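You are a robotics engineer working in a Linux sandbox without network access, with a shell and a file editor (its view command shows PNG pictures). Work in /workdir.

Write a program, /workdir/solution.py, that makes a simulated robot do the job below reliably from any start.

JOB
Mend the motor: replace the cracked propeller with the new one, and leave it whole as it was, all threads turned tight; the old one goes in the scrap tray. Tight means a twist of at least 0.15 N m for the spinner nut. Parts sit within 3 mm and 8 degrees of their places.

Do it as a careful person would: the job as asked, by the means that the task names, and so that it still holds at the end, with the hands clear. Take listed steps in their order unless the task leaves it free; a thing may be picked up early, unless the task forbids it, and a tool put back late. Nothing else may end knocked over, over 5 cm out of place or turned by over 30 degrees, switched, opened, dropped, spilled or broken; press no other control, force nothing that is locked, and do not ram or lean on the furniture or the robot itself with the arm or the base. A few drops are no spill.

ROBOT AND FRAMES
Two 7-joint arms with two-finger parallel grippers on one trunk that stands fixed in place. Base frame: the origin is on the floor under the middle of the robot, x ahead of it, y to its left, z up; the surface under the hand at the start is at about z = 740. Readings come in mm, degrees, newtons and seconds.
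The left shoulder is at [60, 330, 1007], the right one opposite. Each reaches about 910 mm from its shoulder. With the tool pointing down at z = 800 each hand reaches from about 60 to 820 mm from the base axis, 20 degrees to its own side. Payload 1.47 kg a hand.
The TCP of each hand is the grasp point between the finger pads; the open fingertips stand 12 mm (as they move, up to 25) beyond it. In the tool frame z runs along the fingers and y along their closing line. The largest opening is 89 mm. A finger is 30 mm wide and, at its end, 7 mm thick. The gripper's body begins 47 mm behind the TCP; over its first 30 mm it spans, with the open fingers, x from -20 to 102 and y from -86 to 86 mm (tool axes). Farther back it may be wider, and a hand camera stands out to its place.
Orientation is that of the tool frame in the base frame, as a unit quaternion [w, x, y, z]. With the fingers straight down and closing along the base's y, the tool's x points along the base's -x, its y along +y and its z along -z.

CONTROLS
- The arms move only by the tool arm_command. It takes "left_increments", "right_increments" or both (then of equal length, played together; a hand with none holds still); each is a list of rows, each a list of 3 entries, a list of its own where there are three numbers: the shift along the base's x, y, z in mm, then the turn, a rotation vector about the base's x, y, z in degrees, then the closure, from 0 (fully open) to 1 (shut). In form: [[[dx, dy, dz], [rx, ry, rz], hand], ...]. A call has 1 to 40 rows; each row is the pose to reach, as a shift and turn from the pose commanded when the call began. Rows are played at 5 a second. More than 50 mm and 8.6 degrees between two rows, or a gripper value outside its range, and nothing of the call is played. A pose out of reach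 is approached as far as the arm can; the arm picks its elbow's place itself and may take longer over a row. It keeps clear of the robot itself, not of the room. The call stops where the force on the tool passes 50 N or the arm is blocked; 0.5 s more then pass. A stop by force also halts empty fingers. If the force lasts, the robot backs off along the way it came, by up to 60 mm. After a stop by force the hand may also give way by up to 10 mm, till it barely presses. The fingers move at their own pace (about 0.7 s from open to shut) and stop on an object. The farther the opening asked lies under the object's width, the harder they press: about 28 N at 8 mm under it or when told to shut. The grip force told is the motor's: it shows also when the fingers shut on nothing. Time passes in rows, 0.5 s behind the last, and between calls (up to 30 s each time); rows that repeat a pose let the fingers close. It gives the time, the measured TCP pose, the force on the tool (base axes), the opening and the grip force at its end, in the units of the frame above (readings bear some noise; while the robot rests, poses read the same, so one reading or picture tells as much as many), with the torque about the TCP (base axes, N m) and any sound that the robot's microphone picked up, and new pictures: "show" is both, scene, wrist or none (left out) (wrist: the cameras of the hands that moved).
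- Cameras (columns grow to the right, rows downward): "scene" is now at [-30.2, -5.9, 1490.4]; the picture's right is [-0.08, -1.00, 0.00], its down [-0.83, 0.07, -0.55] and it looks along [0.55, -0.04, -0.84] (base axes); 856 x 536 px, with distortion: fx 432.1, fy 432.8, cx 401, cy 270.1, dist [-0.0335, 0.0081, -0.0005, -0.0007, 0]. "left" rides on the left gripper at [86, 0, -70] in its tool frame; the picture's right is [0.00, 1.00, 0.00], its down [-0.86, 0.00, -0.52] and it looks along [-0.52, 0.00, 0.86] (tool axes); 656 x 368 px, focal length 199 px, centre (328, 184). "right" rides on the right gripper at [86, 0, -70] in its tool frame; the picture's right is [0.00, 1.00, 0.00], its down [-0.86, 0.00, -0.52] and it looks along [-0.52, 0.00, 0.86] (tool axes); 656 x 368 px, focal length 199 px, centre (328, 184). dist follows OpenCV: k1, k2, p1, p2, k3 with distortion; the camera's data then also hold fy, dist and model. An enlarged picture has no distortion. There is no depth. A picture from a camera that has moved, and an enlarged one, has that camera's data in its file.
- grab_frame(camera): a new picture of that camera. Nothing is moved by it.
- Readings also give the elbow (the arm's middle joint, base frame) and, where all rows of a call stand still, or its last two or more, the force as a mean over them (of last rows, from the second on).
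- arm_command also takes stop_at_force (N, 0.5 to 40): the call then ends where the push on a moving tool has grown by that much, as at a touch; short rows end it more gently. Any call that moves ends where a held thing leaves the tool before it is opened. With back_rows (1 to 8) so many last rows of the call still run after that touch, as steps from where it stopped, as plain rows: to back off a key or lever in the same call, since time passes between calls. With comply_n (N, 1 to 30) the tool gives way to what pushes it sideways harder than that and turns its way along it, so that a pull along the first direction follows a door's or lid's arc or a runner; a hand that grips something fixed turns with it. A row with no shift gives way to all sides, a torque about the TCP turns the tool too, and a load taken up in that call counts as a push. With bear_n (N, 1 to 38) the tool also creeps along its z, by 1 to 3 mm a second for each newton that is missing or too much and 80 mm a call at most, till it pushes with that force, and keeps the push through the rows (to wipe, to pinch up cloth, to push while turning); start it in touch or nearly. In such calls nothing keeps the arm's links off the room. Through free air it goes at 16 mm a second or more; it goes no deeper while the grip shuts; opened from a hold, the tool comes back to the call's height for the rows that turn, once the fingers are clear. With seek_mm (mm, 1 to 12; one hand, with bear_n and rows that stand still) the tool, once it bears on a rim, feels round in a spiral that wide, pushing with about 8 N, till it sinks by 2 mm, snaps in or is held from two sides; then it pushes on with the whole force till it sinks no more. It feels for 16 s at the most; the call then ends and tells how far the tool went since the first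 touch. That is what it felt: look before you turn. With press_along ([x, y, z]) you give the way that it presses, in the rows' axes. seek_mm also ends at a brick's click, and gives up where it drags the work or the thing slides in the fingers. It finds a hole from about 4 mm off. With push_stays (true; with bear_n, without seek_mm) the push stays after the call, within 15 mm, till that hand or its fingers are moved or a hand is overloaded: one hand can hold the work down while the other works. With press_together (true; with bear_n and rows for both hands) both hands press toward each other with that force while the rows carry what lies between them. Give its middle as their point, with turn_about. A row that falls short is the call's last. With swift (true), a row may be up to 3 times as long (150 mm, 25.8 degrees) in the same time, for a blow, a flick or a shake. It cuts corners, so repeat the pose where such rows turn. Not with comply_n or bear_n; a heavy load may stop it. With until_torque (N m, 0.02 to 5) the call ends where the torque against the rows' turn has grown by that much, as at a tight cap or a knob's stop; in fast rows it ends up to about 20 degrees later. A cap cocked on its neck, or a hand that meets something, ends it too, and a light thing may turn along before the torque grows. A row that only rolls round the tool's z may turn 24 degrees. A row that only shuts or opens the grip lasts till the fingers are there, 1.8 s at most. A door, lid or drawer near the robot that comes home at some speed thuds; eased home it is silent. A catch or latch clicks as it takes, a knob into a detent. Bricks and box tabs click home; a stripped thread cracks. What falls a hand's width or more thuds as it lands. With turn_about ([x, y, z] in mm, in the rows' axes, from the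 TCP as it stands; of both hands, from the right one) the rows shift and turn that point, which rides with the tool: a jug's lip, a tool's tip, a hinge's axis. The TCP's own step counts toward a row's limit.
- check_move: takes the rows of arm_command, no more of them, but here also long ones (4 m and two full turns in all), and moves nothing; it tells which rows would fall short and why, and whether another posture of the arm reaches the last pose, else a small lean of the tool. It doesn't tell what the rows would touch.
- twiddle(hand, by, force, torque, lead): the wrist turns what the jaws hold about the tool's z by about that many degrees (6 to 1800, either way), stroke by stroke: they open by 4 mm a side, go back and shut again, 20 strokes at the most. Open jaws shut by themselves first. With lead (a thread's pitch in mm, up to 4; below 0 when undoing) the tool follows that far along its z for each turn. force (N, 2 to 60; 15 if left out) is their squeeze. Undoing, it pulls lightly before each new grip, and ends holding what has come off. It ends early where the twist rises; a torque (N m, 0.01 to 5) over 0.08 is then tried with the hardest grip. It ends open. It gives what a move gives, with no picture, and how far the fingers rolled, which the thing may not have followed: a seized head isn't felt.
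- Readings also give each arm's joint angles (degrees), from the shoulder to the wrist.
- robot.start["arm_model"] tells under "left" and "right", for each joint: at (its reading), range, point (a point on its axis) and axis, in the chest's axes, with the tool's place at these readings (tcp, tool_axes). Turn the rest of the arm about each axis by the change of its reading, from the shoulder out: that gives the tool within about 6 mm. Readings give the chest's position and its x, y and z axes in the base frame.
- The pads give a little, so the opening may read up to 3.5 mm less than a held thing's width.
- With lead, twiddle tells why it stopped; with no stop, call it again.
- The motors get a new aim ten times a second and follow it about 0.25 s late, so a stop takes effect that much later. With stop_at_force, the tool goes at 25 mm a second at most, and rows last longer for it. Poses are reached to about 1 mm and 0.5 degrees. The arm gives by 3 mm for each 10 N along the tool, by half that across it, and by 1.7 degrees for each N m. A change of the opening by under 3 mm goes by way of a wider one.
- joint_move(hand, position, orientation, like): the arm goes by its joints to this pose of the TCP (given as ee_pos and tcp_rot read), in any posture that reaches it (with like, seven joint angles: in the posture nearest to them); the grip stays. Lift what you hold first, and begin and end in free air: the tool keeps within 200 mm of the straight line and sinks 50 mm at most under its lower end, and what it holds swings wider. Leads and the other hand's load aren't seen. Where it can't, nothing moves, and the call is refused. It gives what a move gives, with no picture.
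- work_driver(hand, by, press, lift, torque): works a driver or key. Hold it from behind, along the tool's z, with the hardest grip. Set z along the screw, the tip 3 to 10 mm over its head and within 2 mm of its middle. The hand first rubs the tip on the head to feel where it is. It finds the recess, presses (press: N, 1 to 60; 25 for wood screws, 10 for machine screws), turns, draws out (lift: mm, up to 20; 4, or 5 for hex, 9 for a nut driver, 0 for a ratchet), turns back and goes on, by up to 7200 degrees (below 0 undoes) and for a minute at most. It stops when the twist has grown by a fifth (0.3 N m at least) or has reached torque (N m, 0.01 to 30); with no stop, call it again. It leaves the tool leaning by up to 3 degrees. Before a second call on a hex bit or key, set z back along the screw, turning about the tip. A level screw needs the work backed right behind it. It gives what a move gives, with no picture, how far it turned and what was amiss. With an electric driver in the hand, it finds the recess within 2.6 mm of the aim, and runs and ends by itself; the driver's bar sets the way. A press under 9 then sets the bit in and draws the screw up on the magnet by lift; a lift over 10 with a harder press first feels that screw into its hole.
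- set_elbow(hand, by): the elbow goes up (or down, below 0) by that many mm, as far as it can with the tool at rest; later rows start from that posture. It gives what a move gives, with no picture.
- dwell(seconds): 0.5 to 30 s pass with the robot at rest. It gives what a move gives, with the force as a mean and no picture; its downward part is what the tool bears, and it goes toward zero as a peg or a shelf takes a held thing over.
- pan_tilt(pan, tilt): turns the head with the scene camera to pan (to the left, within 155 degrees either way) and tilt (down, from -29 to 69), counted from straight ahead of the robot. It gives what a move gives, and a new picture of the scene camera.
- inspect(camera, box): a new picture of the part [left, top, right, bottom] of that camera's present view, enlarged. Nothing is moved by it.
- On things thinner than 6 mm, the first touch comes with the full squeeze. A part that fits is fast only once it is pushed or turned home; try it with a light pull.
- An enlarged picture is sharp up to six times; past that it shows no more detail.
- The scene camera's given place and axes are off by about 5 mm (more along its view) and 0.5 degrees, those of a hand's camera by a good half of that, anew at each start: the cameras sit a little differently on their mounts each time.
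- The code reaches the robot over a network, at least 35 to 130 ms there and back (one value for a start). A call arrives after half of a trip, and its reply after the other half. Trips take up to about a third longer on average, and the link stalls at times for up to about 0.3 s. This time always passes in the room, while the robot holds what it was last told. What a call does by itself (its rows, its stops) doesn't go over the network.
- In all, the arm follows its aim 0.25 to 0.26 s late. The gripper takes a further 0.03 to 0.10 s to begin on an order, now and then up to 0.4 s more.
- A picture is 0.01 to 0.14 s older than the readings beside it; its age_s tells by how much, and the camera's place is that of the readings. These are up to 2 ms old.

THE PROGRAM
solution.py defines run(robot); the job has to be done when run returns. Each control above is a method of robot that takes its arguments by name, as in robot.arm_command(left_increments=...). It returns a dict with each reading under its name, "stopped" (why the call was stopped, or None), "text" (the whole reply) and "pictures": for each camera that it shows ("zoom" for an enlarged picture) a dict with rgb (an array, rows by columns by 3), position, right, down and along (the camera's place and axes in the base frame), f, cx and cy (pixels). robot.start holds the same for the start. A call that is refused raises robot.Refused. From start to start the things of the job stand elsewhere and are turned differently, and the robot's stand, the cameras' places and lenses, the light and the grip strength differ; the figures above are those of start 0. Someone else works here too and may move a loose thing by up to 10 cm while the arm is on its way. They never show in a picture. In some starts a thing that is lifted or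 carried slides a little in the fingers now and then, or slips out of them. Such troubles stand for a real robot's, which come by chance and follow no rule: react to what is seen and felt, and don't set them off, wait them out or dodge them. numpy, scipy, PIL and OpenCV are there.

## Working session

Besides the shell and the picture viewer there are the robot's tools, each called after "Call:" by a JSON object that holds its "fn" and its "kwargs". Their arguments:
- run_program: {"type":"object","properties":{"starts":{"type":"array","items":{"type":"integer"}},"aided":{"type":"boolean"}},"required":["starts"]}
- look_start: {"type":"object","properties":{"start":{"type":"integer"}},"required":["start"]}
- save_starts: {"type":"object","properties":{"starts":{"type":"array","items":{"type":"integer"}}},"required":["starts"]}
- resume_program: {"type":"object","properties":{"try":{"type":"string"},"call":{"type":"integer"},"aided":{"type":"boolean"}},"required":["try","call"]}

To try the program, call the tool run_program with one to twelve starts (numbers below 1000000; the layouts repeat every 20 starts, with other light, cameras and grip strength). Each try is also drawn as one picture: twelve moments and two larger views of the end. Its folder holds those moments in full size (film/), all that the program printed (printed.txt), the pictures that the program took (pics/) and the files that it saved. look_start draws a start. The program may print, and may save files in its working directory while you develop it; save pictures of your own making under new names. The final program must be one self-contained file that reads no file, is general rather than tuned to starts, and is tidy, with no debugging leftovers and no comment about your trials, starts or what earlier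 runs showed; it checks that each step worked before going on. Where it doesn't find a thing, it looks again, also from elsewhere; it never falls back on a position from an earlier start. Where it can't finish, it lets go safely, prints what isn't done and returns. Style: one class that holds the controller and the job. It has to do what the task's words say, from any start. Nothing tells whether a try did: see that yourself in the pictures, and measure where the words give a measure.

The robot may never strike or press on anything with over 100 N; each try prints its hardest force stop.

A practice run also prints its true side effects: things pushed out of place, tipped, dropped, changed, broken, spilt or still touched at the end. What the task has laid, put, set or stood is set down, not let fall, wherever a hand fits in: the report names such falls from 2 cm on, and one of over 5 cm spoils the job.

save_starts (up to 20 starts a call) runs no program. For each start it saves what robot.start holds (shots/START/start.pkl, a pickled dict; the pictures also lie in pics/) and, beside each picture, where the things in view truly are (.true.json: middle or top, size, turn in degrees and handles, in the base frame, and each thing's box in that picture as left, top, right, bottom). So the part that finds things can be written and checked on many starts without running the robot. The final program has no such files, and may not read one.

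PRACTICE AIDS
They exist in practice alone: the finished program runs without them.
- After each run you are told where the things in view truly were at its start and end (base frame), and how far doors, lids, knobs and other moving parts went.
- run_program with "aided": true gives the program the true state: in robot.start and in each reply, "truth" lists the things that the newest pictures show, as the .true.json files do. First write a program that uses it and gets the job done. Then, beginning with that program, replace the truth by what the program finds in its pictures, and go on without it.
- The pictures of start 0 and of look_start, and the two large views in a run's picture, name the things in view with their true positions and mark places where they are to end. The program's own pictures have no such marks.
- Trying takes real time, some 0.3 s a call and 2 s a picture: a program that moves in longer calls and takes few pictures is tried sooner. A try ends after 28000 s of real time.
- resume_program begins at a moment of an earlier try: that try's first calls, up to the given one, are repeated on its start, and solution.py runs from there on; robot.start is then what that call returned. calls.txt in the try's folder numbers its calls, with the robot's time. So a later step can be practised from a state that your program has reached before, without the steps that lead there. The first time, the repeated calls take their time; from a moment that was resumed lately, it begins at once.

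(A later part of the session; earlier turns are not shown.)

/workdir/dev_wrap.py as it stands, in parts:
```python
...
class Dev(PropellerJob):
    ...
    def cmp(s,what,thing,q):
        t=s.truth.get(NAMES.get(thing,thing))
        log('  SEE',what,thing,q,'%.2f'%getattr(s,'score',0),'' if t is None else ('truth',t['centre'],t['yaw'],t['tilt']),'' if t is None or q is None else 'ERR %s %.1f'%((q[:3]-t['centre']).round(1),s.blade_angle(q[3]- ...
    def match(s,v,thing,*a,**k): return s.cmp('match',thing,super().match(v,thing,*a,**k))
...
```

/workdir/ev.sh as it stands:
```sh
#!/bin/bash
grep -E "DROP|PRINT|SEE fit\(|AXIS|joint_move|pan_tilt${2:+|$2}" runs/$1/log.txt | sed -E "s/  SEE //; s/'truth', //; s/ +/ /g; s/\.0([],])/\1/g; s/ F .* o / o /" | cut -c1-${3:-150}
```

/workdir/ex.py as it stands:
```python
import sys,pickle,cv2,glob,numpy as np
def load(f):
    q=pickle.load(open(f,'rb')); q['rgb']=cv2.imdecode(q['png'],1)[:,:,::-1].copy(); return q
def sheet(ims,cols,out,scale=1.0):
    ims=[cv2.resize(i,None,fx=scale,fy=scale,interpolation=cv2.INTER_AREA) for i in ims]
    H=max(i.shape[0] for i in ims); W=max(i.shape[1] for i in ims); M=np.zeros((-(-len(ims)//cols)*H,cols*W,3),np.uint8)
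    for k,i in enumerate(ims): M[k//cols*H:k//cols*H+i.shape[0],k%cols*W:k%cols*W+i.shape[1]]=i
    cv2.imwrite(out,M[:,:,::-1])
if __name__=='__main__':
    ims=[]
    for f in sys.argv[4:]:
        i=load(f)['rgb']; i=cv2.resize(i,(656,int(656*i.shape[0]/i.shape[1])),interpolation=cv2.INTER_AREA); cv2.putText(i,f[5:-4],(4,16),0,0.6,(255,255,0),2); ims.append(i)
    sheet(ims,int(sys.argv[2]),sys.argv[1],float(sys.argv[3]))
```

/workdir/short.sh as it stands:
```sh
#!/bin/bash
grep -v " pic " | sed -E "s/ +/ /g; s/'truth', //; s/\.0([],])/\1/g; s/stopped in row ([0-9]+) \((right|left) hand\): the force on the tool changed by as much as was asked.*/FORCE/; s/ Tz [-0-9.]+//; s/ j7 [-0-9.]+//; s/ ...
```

```bash
cd /workdir && sed -n 278,304p runs/025_start242/log.txt | ./short.sh 200; grep -E "SEE (match|fit) new" runs/025_start242/log.txt | head -5 | ./short.sh; tail -1 runs/025_start242/log.txt
```

```text
 SEE fit(l lie 0.30 kn [0.86] at [444. -20.]) nut [445.8 -25.15 755.5 0. 0. ] 0.40 ([445, -25, 755], 75, 0) ERR [ 0.8 -0.1 0.5] -75.0
#228 mv l 608.1 [443.9 -23.7 886. ] y80.0 [-0.2 0.1] F [0.4, -0.1, -0.2] o 43.6 0.0 
 SEE fit(l lie 0.33 kn [0.41, -0] at [446. -25.]) nut None 0.41 ([445, -25, 755], 75, 0) 
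 SEE fit(l lie 0.28 kn [-0.05] at [388. -91.]) nut None 0.13 ([445, -25, 755], 75, 0) 
 SEE fit(l lie 0.33 kn [0.49] at [444. -13.]) nut [445.8 -24.4 755.5 0. 0. ] 0.42 ([445, -25, 755], 75, 0) ERR [0.8 0.6 0.5] -75.0
#233 mv l 616.6 [447.4 -15. 884.9] y80.0 [-0.2 0.1] F [0.8, -1.2, -0.2] o 43.6 0.1 
#234 mv l 617.6 [447.5 -16.3 883.5] y80.0 [-0.2 0.1] F [-0.2, 0.2, -0.3] o 43.6 0.1 
#235 mv {sf: 5} l 624.0 [447.5 -15.2 770.4] y80.0 [-0.2 0.1] F [-0.3, -0.1, -0.2] o 43.6 0.0 
#236 mv l 625.2 [447.8 -15.3 768.7] y80.0 [-0.1 -0.3] F [0.4, 0.1, -0.9] o 43.6 0.1 
#237 mv l 626.2 [447. -16.3 767.3] y80.0 [ 0. -0.3] F [-0.9, -0.3, 1.1] o 43.6 0.0 
#238 mv l 627.2 [447.6 -15.8 767.7] y80.0 [0.1 0.1] F [0.7, 0.3, -0.5] o 43.6 0.1 
#239 mv l 628.2 [447.8 -17.1 767.7] y80.0 [0.1 0.1] F [-1.4, 0, -0.3] o 43.6 0.0 
#240 mv l 629.2 [447.8 -16.9 768.7] y80.0 [0.1 0.1] F [0.7, -0.7, 0.4] o 43.6 0.1 
#241 mv l 631.2 [447.8 -16.9 768.6] y80.0 [0.1 0.1] F [0.6, -0.2, -0.5] o 25.8 28.6 
#242 mv l 632.7 [433.4 -13.3 815. ] y79.0 [3.1 0.5] F [-0.4, -0.4, 0.6] o 25.8 27.5 ['stops so far: 1, the hardest at 67 N', 'stopped in row 5 (left hand): the force on the tool passed its limit at 67
PRINT Setback: the arm stopped short: stopped in row 5 (left hand): the force on the tool passed its limit at 67 N (the readings are from after the stop); the commanded pose is now the measured one
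#243 mv l 636.0 [366. 82.6 791.1] y79.2 [3.3 0.4] F [0.5, 0.4, -1] o 25.8 27.9 ['stops so far: 1, the hardest at 67 N']
#244 mv l 637.1 [366.1 81.7 791.7] y90.4 [0.4 0.1] F [-0.9, -0.3, -0.3] o 25.8 27.8 ['stops so far: 1, the hardest at 67 N']
#245 mv l 638.0 [365.2 80.2 793.9] y90.3 [ 0.5 -0. ] F [0.1, 1.1, 0.3] o 25.8 27.8 ['stops so far: 1, the hardest at 67 N']
#246 mv {sf: 3} l 641.6 [365.3 79.6 768.7] y90.3 [ 0.5 -0. ] F [-0.9, 0.9, 0.9] o 25.8 27.3 ['stops so far: 1, the hardest at 67 N', "FORCE
#247 mv l 643.5 [365.3 79.6 768.7] y90.3 [ 0.5 -0. ] F [0, 0.2, 0.1] o 40.0 0.0 ['stops so far: 1, the hardest at 67 N']
#248 mv l 644.9 [365.4 80.5 885.9] y90.3 [0.1 0.1] F [-0.2, -0.2, -0.4] o 40.0 0.0 ['stops so far: 1, the hardest at 67 N']
#249 mv l 646.4 [365.6 80.3 886. ] y90.3 [0.1 0.1] F [-0.2, 0.5, -0.6] o 49.9 0.0 ['stops so far: 1, the hardest at 67 N']
 SEE match new propeller [499.2 246.4 746. 20. ] 0.90 ([495, 246, 746], 21, 0) ERR [4.2 0.4 0. ] -1.0
 SEE match new propeller None 0.50 ([495, 246, 746], 21, 0) 
 SEE match new propeller [496.42 246.16 746. 20. ] 0.92 ([495, 246, 746], 21, 0) ERR [1.4 0.2 0. ] -1.0
 SEE match new propeller [494.92 244.66 746. 20. ] 0.92 ([495, 246, 746], 21, 0) ERR [-0.1 -1.3 0. ] -1.0
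 SEE match new propeller [464.6 79.5 828.7 89.92] 0.84 ([465, 80, 828], 90, 0) ERR [-0.4 -0.5 0.7] -0.1
END [('new propeller', [466.0, 80.0, 800.0], -93.0, 0), ('spinner nut', [465.0, 80.0, 822.0], -165.0, 0), ('cracked propeller', [437.0, -92.0, 750.0], 178.0, 0), ('scrap tray', [436.0, -95.0, 752.0], -90.0, 0)]
```

```bash
cd /workdir && for d in runs/01[3-9]* runs/02*; do if [ -f $d/log.txt ]; then inj=$(grep -c "^DROP" $d/log.txt); s=$(grep -h "PRINT Setback" $d/log.txt | grep -o -E "the (nut|new propeller|cracked propeller) (slipped|has slid|sits askew)" | sort | uniq -c | tr -s ' ' | tr '\n' ';'); if [ -n "$s" ]; then echo "$d inj=$inj $s $(grep -E 'PRINT (The motor|Not done)' $d/log.txt | cut -c7-30)"; fi; fi; done; ls -d runs/01[3-9]* runs/02* | wc -l
```

```text
runs/015_start112 inj=0  1 the nut slipped; Not done: taking the nut
runs/019_start104 inj=5  1 the new propeller slipped; 3 the nut slipped; The motor is mended.
runs/019_start139 inj=2  2 the nut slipped; Not done: taking the nut
runs/019_start141 inj=3  2 the nut slipped; Not done: taking the nut
runs/019_start147 inj=4  1 the new propeller slipped; 3 the nut slipped; The motor is mended.
runs/019_start154 inj=1  2 the nut slipped; Not done: taking the nut
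runs/019_start156 inj=1  1 the nut slipped; Not done: taking the nut
runs/020_start200 inj=0  2 the nut slipped; The motor is mended.
runs/020_start201 inj=0  1 the nut slipped; The motor is mended.
runs/021_start214 inj=0  3 the nut slipped; Not done: screwing the n
runs/021_start215 inj=0  2 the nut slipped; The motor is mended.
runs/021_start218 inj=0  2 the nut slipped; The motor is mended.
runs/023_start220 inj=3  2 the nut slipped; Not done: screwing the n
runs/023_start223 inj=1  1 the nut slipped; Not done: taking the nut
runs/023_start227 inj=1  1 the nut slipped; Not done: taking the nut
runs/023_start229 inj=3  1 the nut has slid; 3 the nut slipped; The motor is mended.
runs/023_start234 inj=3  2 the nut slipped; The motor is mended.
runs/023_start236 inj=2  1 the nut has slid; 1 the nut slipped; The motor is mended.
runs/023_start239 inj=1  1 the nut slipped; Not done: taking the nut
runs/024_start220 inj=3  3 the nut slipped; The motor is mended.
runs/024_start222 inj=3  6 the nut slipped; The motor is mended.
runs/024_start223 inj=2  2 the nut slipped; The motor is mended.
runs/024_start224 inj=2  3 the nut slipped; The motor is mended.
runs/024_start225 inj=3  3 the nut slipped; The motor is mended.
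runs/024_start227 inj=3  3 the nut slipped; Not done: screwing the n
runs/024_start228 inj=2  2 the nut slipped; The motor is mended.
runs/024_start236 inj=2  2 the nut slipped; Not done: taking the nut
runs/024_start239 inj=3  3 the nut slipped; The motor is mended.
runs/025_start246 inj=2  1 the new propeller slipped; Not done: screwing the n
runs/025_start251 inj=1  3 the nut slipped; The motor is mended.
94
```

```bash
cd /workdir && ./ev.sh 025_start246 "STEP|SEE (match|fit) new" 150 | head -70
```

```text
STEP survey
#2 joint_move l 3.7 [ 329.6 580.6 1110.7] y130.3 [-0.1 0.3] o 88.6 0.0 j7 -92.1 
#4 joint_move r 8.0 [ 330.1 -580.1 1109.6] y-130.1 [-0.1 0. ] o 89.1 0.0 j7 -92.1 
match new propeller [566.4 201.6 746. 148. ] 0.83 ([565, 208, 746], 146, 0) ERR [ 1.4 -6.4 0. ] 2.0
STEP locate_motor
AXIS left [514.97 30.42 748.2 ] 89.92918945775511 739.9992662914426 [ 0.16 -1. 1.03 -0.02 -0.16 0.29] [ 0.2 -0.79 0.99] [ 0.82 -6.02 0. ]
STEP remove_nut
DROP case 10 (-100, -110, 90, 55) [413.8 -80.2 791.4]
PRINT Setback: placed
#62 joint_move l 273.1 [ 330.5 580.2 1110.4] y129.8 [ 0. -0.1] o 44.1 0.1 j7 -92.4 
fit(l lie 0.21 kn [] at [414. -80.]) nut None 0.05 ([383, -49, 752], -90, 101) 
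fit(l lie 0.48 kn [0.68] at [374. -40.]) nut [383.15 -49.3 752.2 324. 104. ] 0.17 ([383, -49, 752], -90, 101) ERR [ 0.1 -0.3 0.2] 54.0
fit(l lie 0.54 kn [0.69] at [383. -49.]) nut [383.4 -49.05 752.2 324. 104. ] 0.46 ([383, -49, 752], -90, 101) ERR [ 0.4 -0. 0.2] 54.0
fit(l lie 0.54 kn [0.67] at [436. 91.]) nut [436.45 87.1 752.2 273. 104. ] 0.37 ([436, 87, 752], -144, 101) ERR [0.4 0.1 0.2] 57.0
fit(l lie 0.28 kn [0.87] at [415. 30.]) nut [423.95 43.35 755.5 0. 0. ] 0.41 ([423, 42, 755], -114, 0) ERR [0.9 1.4 0.5] -66.0
fit(l lie 0.29 kn [0.9] at [424. 43.]) nut [424.45 42.85 755.5 0. 0. ] 0.43 ([423, 42, 755], -114, 0) ERR [1.4 0.9 0.5] -66.0
fit( lie 0.38 kn [0.83] at [424. 43.]) nut [423.95 42.6 755.5 0. 0. ] 0.44 ([423, 42, 755], -114, 0) ERR [0.9 0.6 0.5] -66.0
STEP scrap_old_propeller
STEP fit_new_propeller
match new propeller None 0.50 ([565, 208, 746], 146, 0) 
match new propeller [564.08 209.12 746. 148. ] 0.87 ([565, 208, 746], 146, 0) ERR [-0.9 1.1 0. ] 2.0
match new propeller [564.08 209.12 746. 148. ] 0.86 ([565, 208, 746], 146, 0) ERR [-0.9 1.1 0. ] 2.0
PRINT Setback: the new propeller slipped out of the fingers
#184 joint_move l 502.4 [ 329.7 579.7 1110.1] y129.8 [-0.1 0.2] o 40.2 0.1 j7 -92.5 
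match new propeller None 0.50 ([540, 125, 748], 115, 15) 
match new propeller [540.5 126.5 746. 116. ] 0.83 ([540, 125, 748], 115, 15) ERR [ 0.5 1.5 -2. ] 1.0
match new propeller [542. 122. 746. 116.] 0.91 ([540, 125, 748], 115, 15) ERR [ 2. -3. -2.] 1.0
match new propeller [542. 122. 746. 116.] 0.89 ([540, 125, 748], 115, 15) ERR [ 2. -3. -2.] 1.0
match new propeller [548. 123.5 746. 108. ] 0.90 ([547, 126, 748], 108, 14) ERR [ 1. -2.5 -2. ] 0.0
match new propeller [548. 123.5 746. 108. ] 0.89 ([547, 126, 748], 108, 14) ERR [ 1. -2.5 -2. ] 0.0
match new propeller [548. 125. 746. 108.] 0.92 ([547, 126, 748], 108, 14) ERR [ 1. -1. -2.] 0.0
match new propeller [548. 125. 746. 108.] 0.89 ([547, 126, 748], 108, 14) ERR [ 1. -1. -2.] 0.0
match new propeller [549.5 123.5 746. 108. ] 0.91 ([548, 127, 748], 108, 14) ERR [ 1.5 -3.5 -2. ] 0.0
match new propeller [549.5 123.5 746. 108. ] 0.89 ([548, 127, 748], 108, 14) ERR [ 1.5 -3.5 -2. ] 0.0
match new propeller [549.5 125. 746. 108. ] 0.91 ([548, 127, 748], 108, 14) ERR [ 1.5 -2. -2. ] 0.0
match new propeller [549.5 125. 746. 108. ] 0.90 ([548, 127, 748], 108, 14) ERR [ 1.5 -2. -2. ] 0.0
match new propeller [549.5 125. 746. 108. ] 0.92 ([549, 127, 748], 108, 14) ERR [ 0.5 -2. -2. ] 0.0
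match new propeller [549.5 126.5 746. 108. ] 0.89 ([549, 127, 748], 108, 14) ERR [ 0.5 -0.5 -2. ] 0.0
PRINT Setback: the new propeller could not be picked up
#277 joint_move l 651.4 [ 330.4 580.3 1110.1] y129.8 [ 0. -0.1] o 40.8 0.0 j7 -92.2 
match new propeller None 0.50 ([549, 127, 748], 108, 14) 
match new propeller [549.5 126.5 746. 108. ] 0.91 ([549, 127, 748], 108, 14) ERR [ 0.5 -0.5 -2. ] 0.0
match new propeller [549.5 126.5 746. 108. ] 0.89 ([549, 127, 748], 108, 14) ERR [ 0.5 -0.5 -2. ] 0.0
match new propeller [549.5 125. 746. 108. ] 0.92 ([549, 128, 748], 108, 14) ERR [ 0.5 -3. -2. ] 0.0
match new propeller [549.5 125. 746. 108. ] 0.89 ([549, 128, 748], 108, 14) ERR [ 0.5 -3. -2. ] 0.0
match new propeller [549.5 126.5 746. 108. ] 0.92 ([549, 128, 748], 108, 14) ERR [ 0.5 -1.5 -2. ] 0.0
match new propeller [549.5 126.5 746. 108. ] 0.90 ([549, 128, 748], 108, 14) ERR [ 0.5 -1.5 -2. ] 0.0
match new propeller [549.5 128. 746. 108. ] 0.92 ([550, 128, 748], 108, 14) ERR [-0.5 0. -2. ] 0.0
match new propeller [551. 125. 746. 108.] 0.90 ([550, 128, 748], 108, 14) ERR [ 1. -3. -2.] 0.0
match new propeller [551. 125. 746. 108.] 0.92 ([550, 128, 748], 108, 14) ERR [ 1. -3. -2.] 0.0
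match new propeller [551. 125. 746. 108.] 0.90 ([550, 128, 748], 108, 14) ERR [ 1. -3. -2.] 0.0
match new propeller [515.1 29.5 827.5 264. ] 0.79 ([515, 32, 827], 83, 2) ERR [ 0.1 -2.5 0.5] 1.0
fit new propeller [515.46 33.12 830.99 264.21] 0.79 ([515, 32, 827], 83, 2) ERR [0.5 1.1 4. ] 1.2
match new propeller [513.9 28.3 827.5 269.84] 0.79 ([514, 30, 827], 89, 2) ERR [-0.1 -1.7 0.5] 0.8
fit new propeller [514.08 30.04 831.28 269.99] 0.79 ([514, 30, 827], 89, 2) ERR [0.1 0. 4.3] 1.0
match new propeller [514.9 28.5 827.2 269.84] 0.80 ([515, 30, 827], 89, 2) ERR [-0.1 -1.5 0.2] 0.8
fit new propeller [515.09 30.11 830.75 269.96] 0.80 ([515, 30, 827], 89, 2) ERR [0.1 0.1 3.7] 1.0
match new propeller [514.97 30.42 800. 88. ] 0.85 ([515, 30, 800], 89, 0) ERR [-0. 0.4 0. ] -1.0
fit new propeller [514.8 29.98 799.61 89.32] 0.85 ([515, 30, 800], 89, 0) ERR [-0.2 -0. -0.4] 0.3
STEP refit_nut
match new propeller [514.97 30.42 800. 88. ] 0.85 ([515, 30, 800], 89, 0) ERR [-0. 0.4 0. ] -1.0
fit new propeller [515.05 29.95 799.76 89.3 ] 0.85 ([515, 30, 800], 89, 0) ERR [ 0.1 -0. -0.2] 0.3
fit(l lie 0.24 kn [0.85] at [414. 32.]) nut [414.5 32.75 755.5 0. 0. ] 0.41 ([414, 32, 755], -74, 0) ERR [0.5 0.8 0.5] 74.0
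fit( lie 0.31 kn [0.8] at [414. 33.]) nut [414.25 32.75 755.5 0. 0. ] 0.44 ([414, 32, 755], -74, 0) ERR [0.2 0.8 0.5] 74.0
DROP case 4 (-24, 82, 0, 0) [491.7 113.2 772.8]
PRINT Setback: placed
#400 joint_move l 850.9 [ 329.5 580.3 1110.4] y130.0 [-0. 0.1] o 44.0 0.2 j7 -92.0 
match new propeller [514.97 30.42 800. 88. ] 0.92 ([515, 30, 800], 88, 0) ERR [-0. 0.4 0. ] 0.0
fit new propeller [515.08 30.12 799.7 88.36] 0.92 ([515, 30, 800], 88, 0) ERR [ 0.1 0.1 -0.3] 0.4
fit(l lie 0.24 kn [-0.49] at [492. 113.]) nut None 0.08 ([492, 113, 755], 17, 0) 
```

```bash
cd /workdir && grep -n "slipped" runs/025_start246/log.txt; awk 'NR>=200 && NR<=262' runs/025_start246/log.txt | cut -c1-400 | sed -E "s/ +/ /g; s/'truth', //; s/\.0([],])/\1/g; s/stopped in row ([0-9]+) \((right|left) hand\): the force on the tool changed by as much as was asked.*/FORCE/; s/ Tz [-0-9.]+//; s/ j7 [-0-9.]+//" | cut -c1-220
```

```text
207:PRINT Setback: the new propeller slipped out of the fingers
#174 mv l 484.1 [564.6 209.3 766.2] y148.0 [-0.4 0.1] F [0.1, -0.1, 0.1] o 30.7 0.0 
#175 mv l 485.1 [564.7 209.3 767.6] y148.0 [-0.4 0.1] F [-0.3, -0.5, -0.5] o 30.7 0.0 
#176 mv l 486.0 [563.7 209.1 767.3] y148.0 [-0.2 -0.3] F [-0.5, 0.6, 0] o 30.7 0.1 
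#177 mv l 488.0 [563.7 209.1 767.3] y148.0 [-0.2 -0.3] F [0.3, 0.1, 0.8] o 20.0 25.0 
#178 mv l 491.2 [563.6 209.9 864.5] y148.0 [-0.2 -0.3] F [0.7, -0.5, 0.4] o 20.0 25.0 
#179 mv l 493.8 [522.5 58.5 866.5] y100.1 [ 0.1 -0.1] F [0, -0.5, 0.7] o 0.1 20.0 ['stopped in row 11 (left hand): the held thing left the tool; the commanded pose is now the measured one']
#180 mv l 495.2 [524. 60.5 866. ] y100.4 [ 0.1 -0.2] F [-0.7, -0.2, -0.7] o 0.1 20.1 
PRINT Setback: the new propeller slipped out of the fingers
#181 mv l 497.0 [524. 60.5 866.1] y100.4 [ 0.1 -0.2] F [-0.3, -0.1, -0.7] o 40.2 0.0 
#182 mv l 497.9 [524.1 60.7 884.9] y100.4 [ 0.1 -0.1] F [0.5, -0.5, -0.1] o 40.2 0.1 
#183 mv l 499.9 [ 524.9 61.5 1109.5] y100.4 [ 0.1 -0.2] F [0.6, -0.1, -0.9] o 40.2 0.0 
#184 joint_move l 502.4 [ 329.7 579.7 1110.1] y129.8 [-0.1 0.2] F [-0.3, -0.7, 1.4] o 40.2 0.1 
#185 mv l 506.6 [513.4 33.1 966.6] y90.2 [ 0.2 -0.3] F [-0.1, -0.2, -0.5] o 34.0 0.0 
#186 mv l 508.4 [515.2 33.1 887.3] y90.2 [ 0.2 -0.2] F [-0.6, 0.1, -0.3] o 34.0 0.1 
 pic 27 left (368, 656) 199.0
 SEE match new propeller None 0.50 ([540, 125, 748], 115, 15) 
#188 mv l 510.8 [525. 60.9 884.1] y100.4 [ 0. -0.4] F [0.5, 0.7, -0.2] o 30.7 0.0 
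 pic 28 left (368, 656) 199.0
 SEE match new propeller [540.5 126.5 746. 116. ] 0.83 ([540, 125, 748], 115, 15) ERR [ 0.5 1.5 -2. ] 1.0
#190 mv l 513.5 [525. 57.4 964. ] y100.4 [ 0.1 -0.3] F [0.1, 0.1, 0.5] o 30.7 0.2 
#191 mv l 518.2 [537.8 112.5 963.6] y256.9 [0.1 0.3] F [0, 0.4, 0.9] o 30.7 0.1 
#192 mv l 519.8 [539.9 124.7 964.7] y296.0 [-0.4 -0.1] F [0.2, 0.2, 0] o 30.7 0.0 
#193 mv l 521.6 [540.6 125.6 884.7] y295.9 [ 0.1 -0.1] F [1, 0.3, 0.1] o 30.7 0.0 
 pic 29 left (368, 656) 199.0
 SEE match new propeller [542. 122. 746. 116.] 0.91 ([540, 125, 748], 115, 15) ERR [ 2. -3. -2.] 1.0
#195 mv l 524.1 [542.2 121.9 869.2] y295.9 [ 0.1 -0.1] F [-0.6, -0.7, -0.2] o 30.7 0.0 
#196 mv {'stop_at_force': 5} l 526.8 [541.8 121. 816.7] y295.9 [ 0.1 -0.1] F [-0.3, -0.4, -0.1] o 30.7 0.0 
#197 mv l 528.0 [541.8 121.1 816.5] y295.9 [ 0.1 -0.1] F [-0.3, -0.6, -0.5] o 30.7 0.1 
 pic 30 left (368, 656) 199.0
 SEE match new propeller [542. 122. 746. 116.] 0.89 ([540, 125, 748], 115, 15) ERR [ 2. -3. -2.] 1.0
#199 mv l 529.9 [541.8 121.1 816.5] y295.9 [ 0.1 -0.1] F [0.3, -0.3, -0.5] o 30.7 0.1 
#200 mv {'stop_at_force': 5} l 533.1 [542.3 121.7 772.8] y296.2 [-0.1 -0.1] F [-0.5, -0.2, 0.5] o 30.7 0.1 ["FORCE
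#201 mv l 534.3 [542. 121.7 776. ] y295.8 [-0.1 -0.1] F [-0.6, 0.5, 0.3] o 30.7 0.0 
#202 mv l 535.6 [542.5 120.4 780. ] y295.8 [-0. -0.2] F [-0.9, 0.3, 2.1] o 0.0 20.1 ['stopped in row 2 (left hand): the held thing left the tool; the commanded pose is now the measured one']
#203 mv l 537.0 [542.7 120.4 780.1] y295.8 [-0. -0.2] F [0.5, -0.5, 0.6] o 0.0 20.6 
#204 mv l 538.5 [542.8 120.4 779.9] y295.7 [ 0.2 -0.4] F [-2.3, 0.7, 8.2] o 0.0 20.4 
#205 mv l 540.9 [542.8 120.5 780.1] y295.8 [ 0. -0.3] F [-0.1, -0.2, 0.1] o 30.8 0.2 
#206 mv l 542.3 [542.6 120.8 881.2] y295.8 [ 0. -0.3] F [-0.1, -0.1, -1.5] o 30.8 0.0 
#207 mv l 543.7 [541.7 121.6 881.2] y295.8 [ 0. -0.3] F [0.7, 0.1, 0.1] o 30.8 0.1 
 pic 31 left (368, 656) 199.0
 SEE match new propeller [548. 123.5 746. 108. ] 0.90 ([547, 126, 748], 108, 14) ERR [ 1. -2.5 -2. ] 0.0
#209 mv l 546.1 [548.2 123.7 867.5] y288.1 [0.3 0.2] F [0.6, -0.1, 0] o 30.8 0.0 
#210 mv {'stop_at_force': 5} l 548.9 [547.2 123.4 815.4] y288.2 [0.1 0.3] F [-0.2, 0, -0.1] o 30.8 0.0 
#211 mv l 550.0 [547.6 123.5 816. ] y288.2 [0.2 0.1] F [0.5, 0, 0.4] o 30.8 0.0 
 pic 32 left (368, 656) 199.0
 SEE match new propeller [548. 123.5 746. 108. ] 0.89 ([547, 126, 748], 108, 14) ERR [ 1. -2.5 -2. ] 0.0
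#213 mv l 551.9 [547.5 123.5 816. ] y288.2 [0.2 0.1] F [-0.6, 0, -0.4] o 30.8 0.1 
#214 mv {'stop_at_force': 5} l 554.8 [548.9 124.2 769.6] y288.2 [0.2 0.1] F [-0.6, -0.2, 0.1] o 30.8 0.0 
#215 mv l 556.0 [549.4 124. 767.6] y287.7 [-0.4 0.3] F [0, -0.4, -0.4] o 30.8 0.1 
#216 mv l 557.0 [548.1 123.4 768.5] y288.1 [-0. -0.2] F [0.3, 0.3, 0.2] o 30.8 0.0 
#217 mv l 557.9 [548.1 123.4 767.4] y288.1 [-0. -0.2] F [0.1, 0.5, 0.2] o 30.8 0.0 
#218 mv l 559.9 [548. 123.4 767.4] y288.1 [-0. -0.2] F [0.7, -1, 0] o 22.1 24.8 
#219 mv l 561.7 [548. 123.4 767.4] y288.1 [-0. -0.2] F [0.6, 0.3, 0.5] o 30.9 0.0 
#220 mv l 563.2 [549.1 123.5 886.8] y288.1 [ 0.1 -0.2] F [0.7, -1.1, 0] o 30.9 0.1 
#221 mv l 564.6 [548.8 124.4 886.3] y288.1 [-0. -0.2] F [0.3, 0, 0] o 30.9 0.1 
 pic 33 left (368, 656) 199.0
 SEE match new propeller [548. 125. 746. 108.] 0.92 ([547, 126, 748], 108, 14) ERR [ 1. -1. -2.] 0.0
#223 mv l 567.2 [548.5 125.9 868.4] y288.0 [-0.1 -0.1] F [0.5, 0.2, -0.6] o 30.9 0.0 
#224 mv {'stop_at_force': 5} l 570.0 [546.8 126. 815.1] y287.8 [0. 0.2] F [-0.1, -0.4, 0.4] o 30.9 0.1 
#225 mv l 571.2 [546.7 125.6 815.5] y287.8 [0.1 0.2] F [0, -0.2, -0.1] o 30.9 0.0 
 pic 34 left (368, 656) 199.0
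 SEE match new propeller [548. 125. 746. 108.] 0.89 ([547, 126, 748], 108, 14) ERR [ 1. -1. -2.] 0.0
#227 mv l 572.9 [547.6 125.7 815.4] y287.8 [0.1 0.2] F [0.3, -0.3, 0.2] o 30.9 0.1 
```

```bash
cd /workdir && cp core.py tmp/core_v4.py && for s in 243 255 259 249; do echo == $s; ./ev.sh 025_start$s "STEP" 150 | grep -v joint_move | sed -n '/DROP/,$p' | head -14; done
```

```text
== 243
DROP case 3 (-30, -143, 90, 0) [ 485.1 -162.7 771. ]
PRINT Setback: placed
AXIS right [514.73 -20.02 748.01] 89.94893221632519 739.8 [-2.02 0.03 5.82 0.11 -0.05 0.12] [ 0.03 -0.72 -0.47] [-0.91 4.43 0. ]
fit(r lie 0.23 kn [] at [ 486. -163.]) nut None 0.13 ([486, -162, 759], 150, 0) 
fit(r lie 0.39 kn [0.04] at [524. -65.]) nut None 0.30 ([486, -162, 759], 150, 0) 
fit(r lie 0.37 kn [] at [ 524. -105.]) nut None 0.15 ([486, -162, 759], 150, 0) 
fit(r lie 0.20 kn [] at [ 582. -133.]) nut None 0.20 ([486, -162, 759], 150, 0) 
fit(r lie 0.34 kn [-0.56] at [ 526. -293.]) nut None 0.33 ([486, -162, 759], 150, 0) 
fit(r lie 0.35 kn [] at [ 444. -293.]) nut None 0.35 ([486, -162, 759], 150, 0) 
fit(r lie 0.21 kn [] at [ 616. -131.]) nut None 0.14 ([486, -162, 759], 150, 0) 
fit(r lie 0.38 kn [] at [ 596. -293.]) nut None 0.37 ([486, -162, 759], 150, 0) 
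fit(r lie 0.24 kn [-0.64] at [ 486. -163.]) nut None 0.20 ([486, -162, 759], 150, 0) 
fit(r lie 0.34 kn [0.01, 0.01] at [522. -65.]) nut None 0.35 ([486, -162, 759], 150, 0) 
fit(r lie 0.32 kn [0.04] at [ 518. -101.]) nut None 0.20 ([486, -162, 759], 150, 0) 
== 255
DROP case 9 (-30, -92, 180, 55) [ 384.8 -211.4 792.5]
PRINT Setback: placed
fit(r lie 0.54 kn [0.77] at [ 385. -211.]) nut [ 382.15 -205.05 752.1 348. 104. ] 0.16 ([382, -205, 752], -118, 106) ERR [ 0.1 -0.1 0.1] -74.0
fit(r lie 0.47 kn [0.69] at [254. -98.]) nut [ 254.65 -110. 752.1 270. 104. ] 0.27 ([254, -110, 752], 164, 106) ERR [0.7 0. 0.1] -74.0
fit(r lie 0.21 kn [0.78] at [ 315. -119.]) nut [ 318. -131.2 755.4 0. 0. ] 0.32 ([318, -130, 755], -101, 0) ERR [ 0. -1.2 0.4] -79.0
fit( lie 0.29 kn [0.75] at [ 318. -131.]) nut [ 318. -130.95 755.4 0. 0. ] 0.39 ([318, -130, 755], -101, 0) ERR [ 0. -0.9 0.4] -79.0
STEP scrap_old_propeller
STEP fit_new_propeller
STEP refit_nut
fit(r lie 0.19 kn [0.86] at [ 314. -120.]) nut [ 315. -119.7 755.4 0. 0. ] 0.34 ([315, -119, 755], -101, 0) ERR [ 0. -0.7 0.4] -79.0
fit( lie 0.25 kn [0.74] at [ 315. -120.]) nut [ 314.5 -119.95 755.4 0. 0. ] 0.38 ([315, -119, 755], -101, 0) ERR [-0.5 -1. 0.4] -79.0
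DROP case 3 (-30, -143, 90, 0) [ 384.1 -262. 790.2]
PRINT Setback: placed
fit(r lie 0.26 kn [0.01] at [ 384. -262.]) nut None 0.13 ([384, -263, 759], 72, 0) 
== 259
DROP case 8 None [477.6 201.6 773.6]
PRINT Setback: placed
AXIS left [565.05 29.91 748.31] 89.95339655232316 739.6999999999999 [-3.57 3.35 2.65 -0.03 0.11 0.18] [0.62 0.7 0.25] [-14.37 4.52 0. ]
fit(l lie 0.23 kn [0.65] at [478. 202.]) nut [480.6 202.5 755.2 0. 0. ] 0.30 ([481, 203, 755], 56, 0) ERR [-0.4 -0.5 0.2] -56.0
fit(l lie 0.26 kn [0.76] at [416. 280.]) nut [415.7 272.05 755.2 0. 0. ] 0.38 ([416, 271, 755], 17, 0) ERR [-0.3 1.1 0.2] -17.0
fit( lie 0.30 kn [0.81] at [416. 272.]) nut [415.7 272.05 755.2 0. 0. ] 0.40 ([416, 271, 755], 17, 0) ERR [-0.3 1.1 0.2] -17.0
STEP scrap_old_propeller
AXIS right [564.96 29.86 748.61] 89.978367860789 739.6999999999999 [ 0.34 0.55 3.26 0.2 -0.11 -0.01] [-0.82 0.5 -0.49] [-14.37 4.52 0. ]
STEP fit_new_propeller
STEP refit_nut
fit(r lie 0.19 kn [0.66] at [466. 29.]) nut [465.35 27.4 755.2 0. 0. ] 0.31 ([465, 29, 755], 15, 0) ERR [ 0.4 -1.6 0.2] -15.0
fit( lie 0.25 kn [0.85] at [465. 27.]) nut [465.85 27.9 755.2 0. 0. ] 0.37 ([465, 29, 755], 15, 0) ERR [ 0.9 -1.1 0.2] -15.0
DROP case 2 (-30, -150, 180, 55) [ 534.5 -119.7 791.6]
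PRINT Setback: placed
== 249
DROP case 7 (31, -25, 0, 0) [ 544.5 -143.8 791. ]
PRINT Setback: placed
fit(r lie 0.36 kn [0.19, -0.45] at [ 546. -144.]) nut None 0.33 ([544, -151, 767], 106, 27) 
fit(r lie 0.28 kn [] at [ 478. -174.]) nut None 0.17 ([544, -151, 767], 106, 27) 
fit(r lie 0.37 kn [-0.06, -0.42] at [ 534. -150.]) nut None 0.34 ([544, -151, 767], 106, 27) 
fit(r lie 0.36 kn [] at [486. -14.]) nut None 0.15 ([544, -151, 767], 106, 27) 
fit(r lie 0.35 kn [0.08, -0.38] at [ 464. -108.]) nut None 0.28 ([544, -151, 767], 106, 27) 
fit(r lie 0.37 kn [] at [ 416. -172.]) nut None 0.38 ([544, -151, 767], 106, 27) 
fit(r lie 0.39 kn [] at [416. -78.]) nut None 0.39 ([544, -151, 767], 106, 27) 
fit(r lie 0.17 kn [] at [ 594. -232.]) nut None 0.17 ([544, -151, 767], 106, 27) 
fit(r lie 0.23 kn [-0.44, -0.63] at [ 612. -274.]) nut None 0.26 ([544, -151, 767], 106, 27) 
fit(r lie 0.31 kn [-0.42] at [ 546. -144.]) nut None 0.36 ([544, -151, 767], 106, 27) 
fit(r lie 0.31 kn [] at [498. -78.]) nut None 0.15 ([544, -151, 767], 106, 27) 
fit(r lie 0.21 kn [] at [ 486. -166.]) nut None 0.18 ([544, -151, 767], 106, 27) 
```

```bash
cd /workdir && for s in 243 255 259; do grep -n -A14 "^DROP" runs/025_start$s/log.txt | tail -16 | grep -E " pic |DROP" | head -3; awk '/^DROP/{n=NR} {a[NR]=$0} END{c=0; for(i=n;i<=NR&&c<3;i++) if(a[i]~/ pic /){print a[i];c++}}' runs/025_start$s/log.txt; done; grep -n " pic " runs/025_start243/log.txt | sed -n '14,22p'
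```

```text
56:DROP case 3 (-30, -143, 90, 0) [ 485.1 -162.7  771. ]
  pic 9 right (368, 656) 199.0
  pic 10 right (368, 656) 653.7
  pic 11 right (368, 656) 542.3
240:DROP case 3 (-30, -143, 90, 0) [ 384.1 -262.   790.2]
252-  pic 30 right (368, 656) 199.0
  pic 30 right (368, 656) 199.0
  pic 31 right (368, 656) 199.0
  pic 32 right (368, 656) 926.8
263:DROP case 2 (-30, -150, 180, 55) [ 534.5 -119.7  791.6]
276-  pic 43 right (368, 656) 199.0
  pic 43 right (368, 656) 199.0
  pic 44 right (368, 656) 199.0
  pic 45 right (368, 656) 938.6
86:  pic 14 right (368, 656) 636.6
88:  pic 15 right (368, 656) 647.9
94:  pic 16 right (368, 656) 199.0
95:  pic 17 right (368, 656) 926.8
97:  pic 18 right (368, 656) 717.8
99:  pic 19 right (368, 656) 677.9
101:  pic 20 right (368, 656) 795.8
103:  pic 21 right (368, 656) 1627.0
105:  pic 22 right (368, 656) 1627.0
```

```bash
cd /workdir && python3 ex.py tmp/a.png 2 1.0 runs/025_start243/d017_* runs/025_start255/d032_* runs/025_start259/d045_* $(awk '/^DROP/{n=NR} {a[NR]=$0} END{c=0; for(i=n;i<=NR;i++) if(a[i]~/ pic /){split(a[i],f," "); if(f[6]>300){printf "runs/025_start246/d%03d_*\n", f[2]; exit}}}' runs/025_start246/log.txt)
```

```text
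(no output)
```

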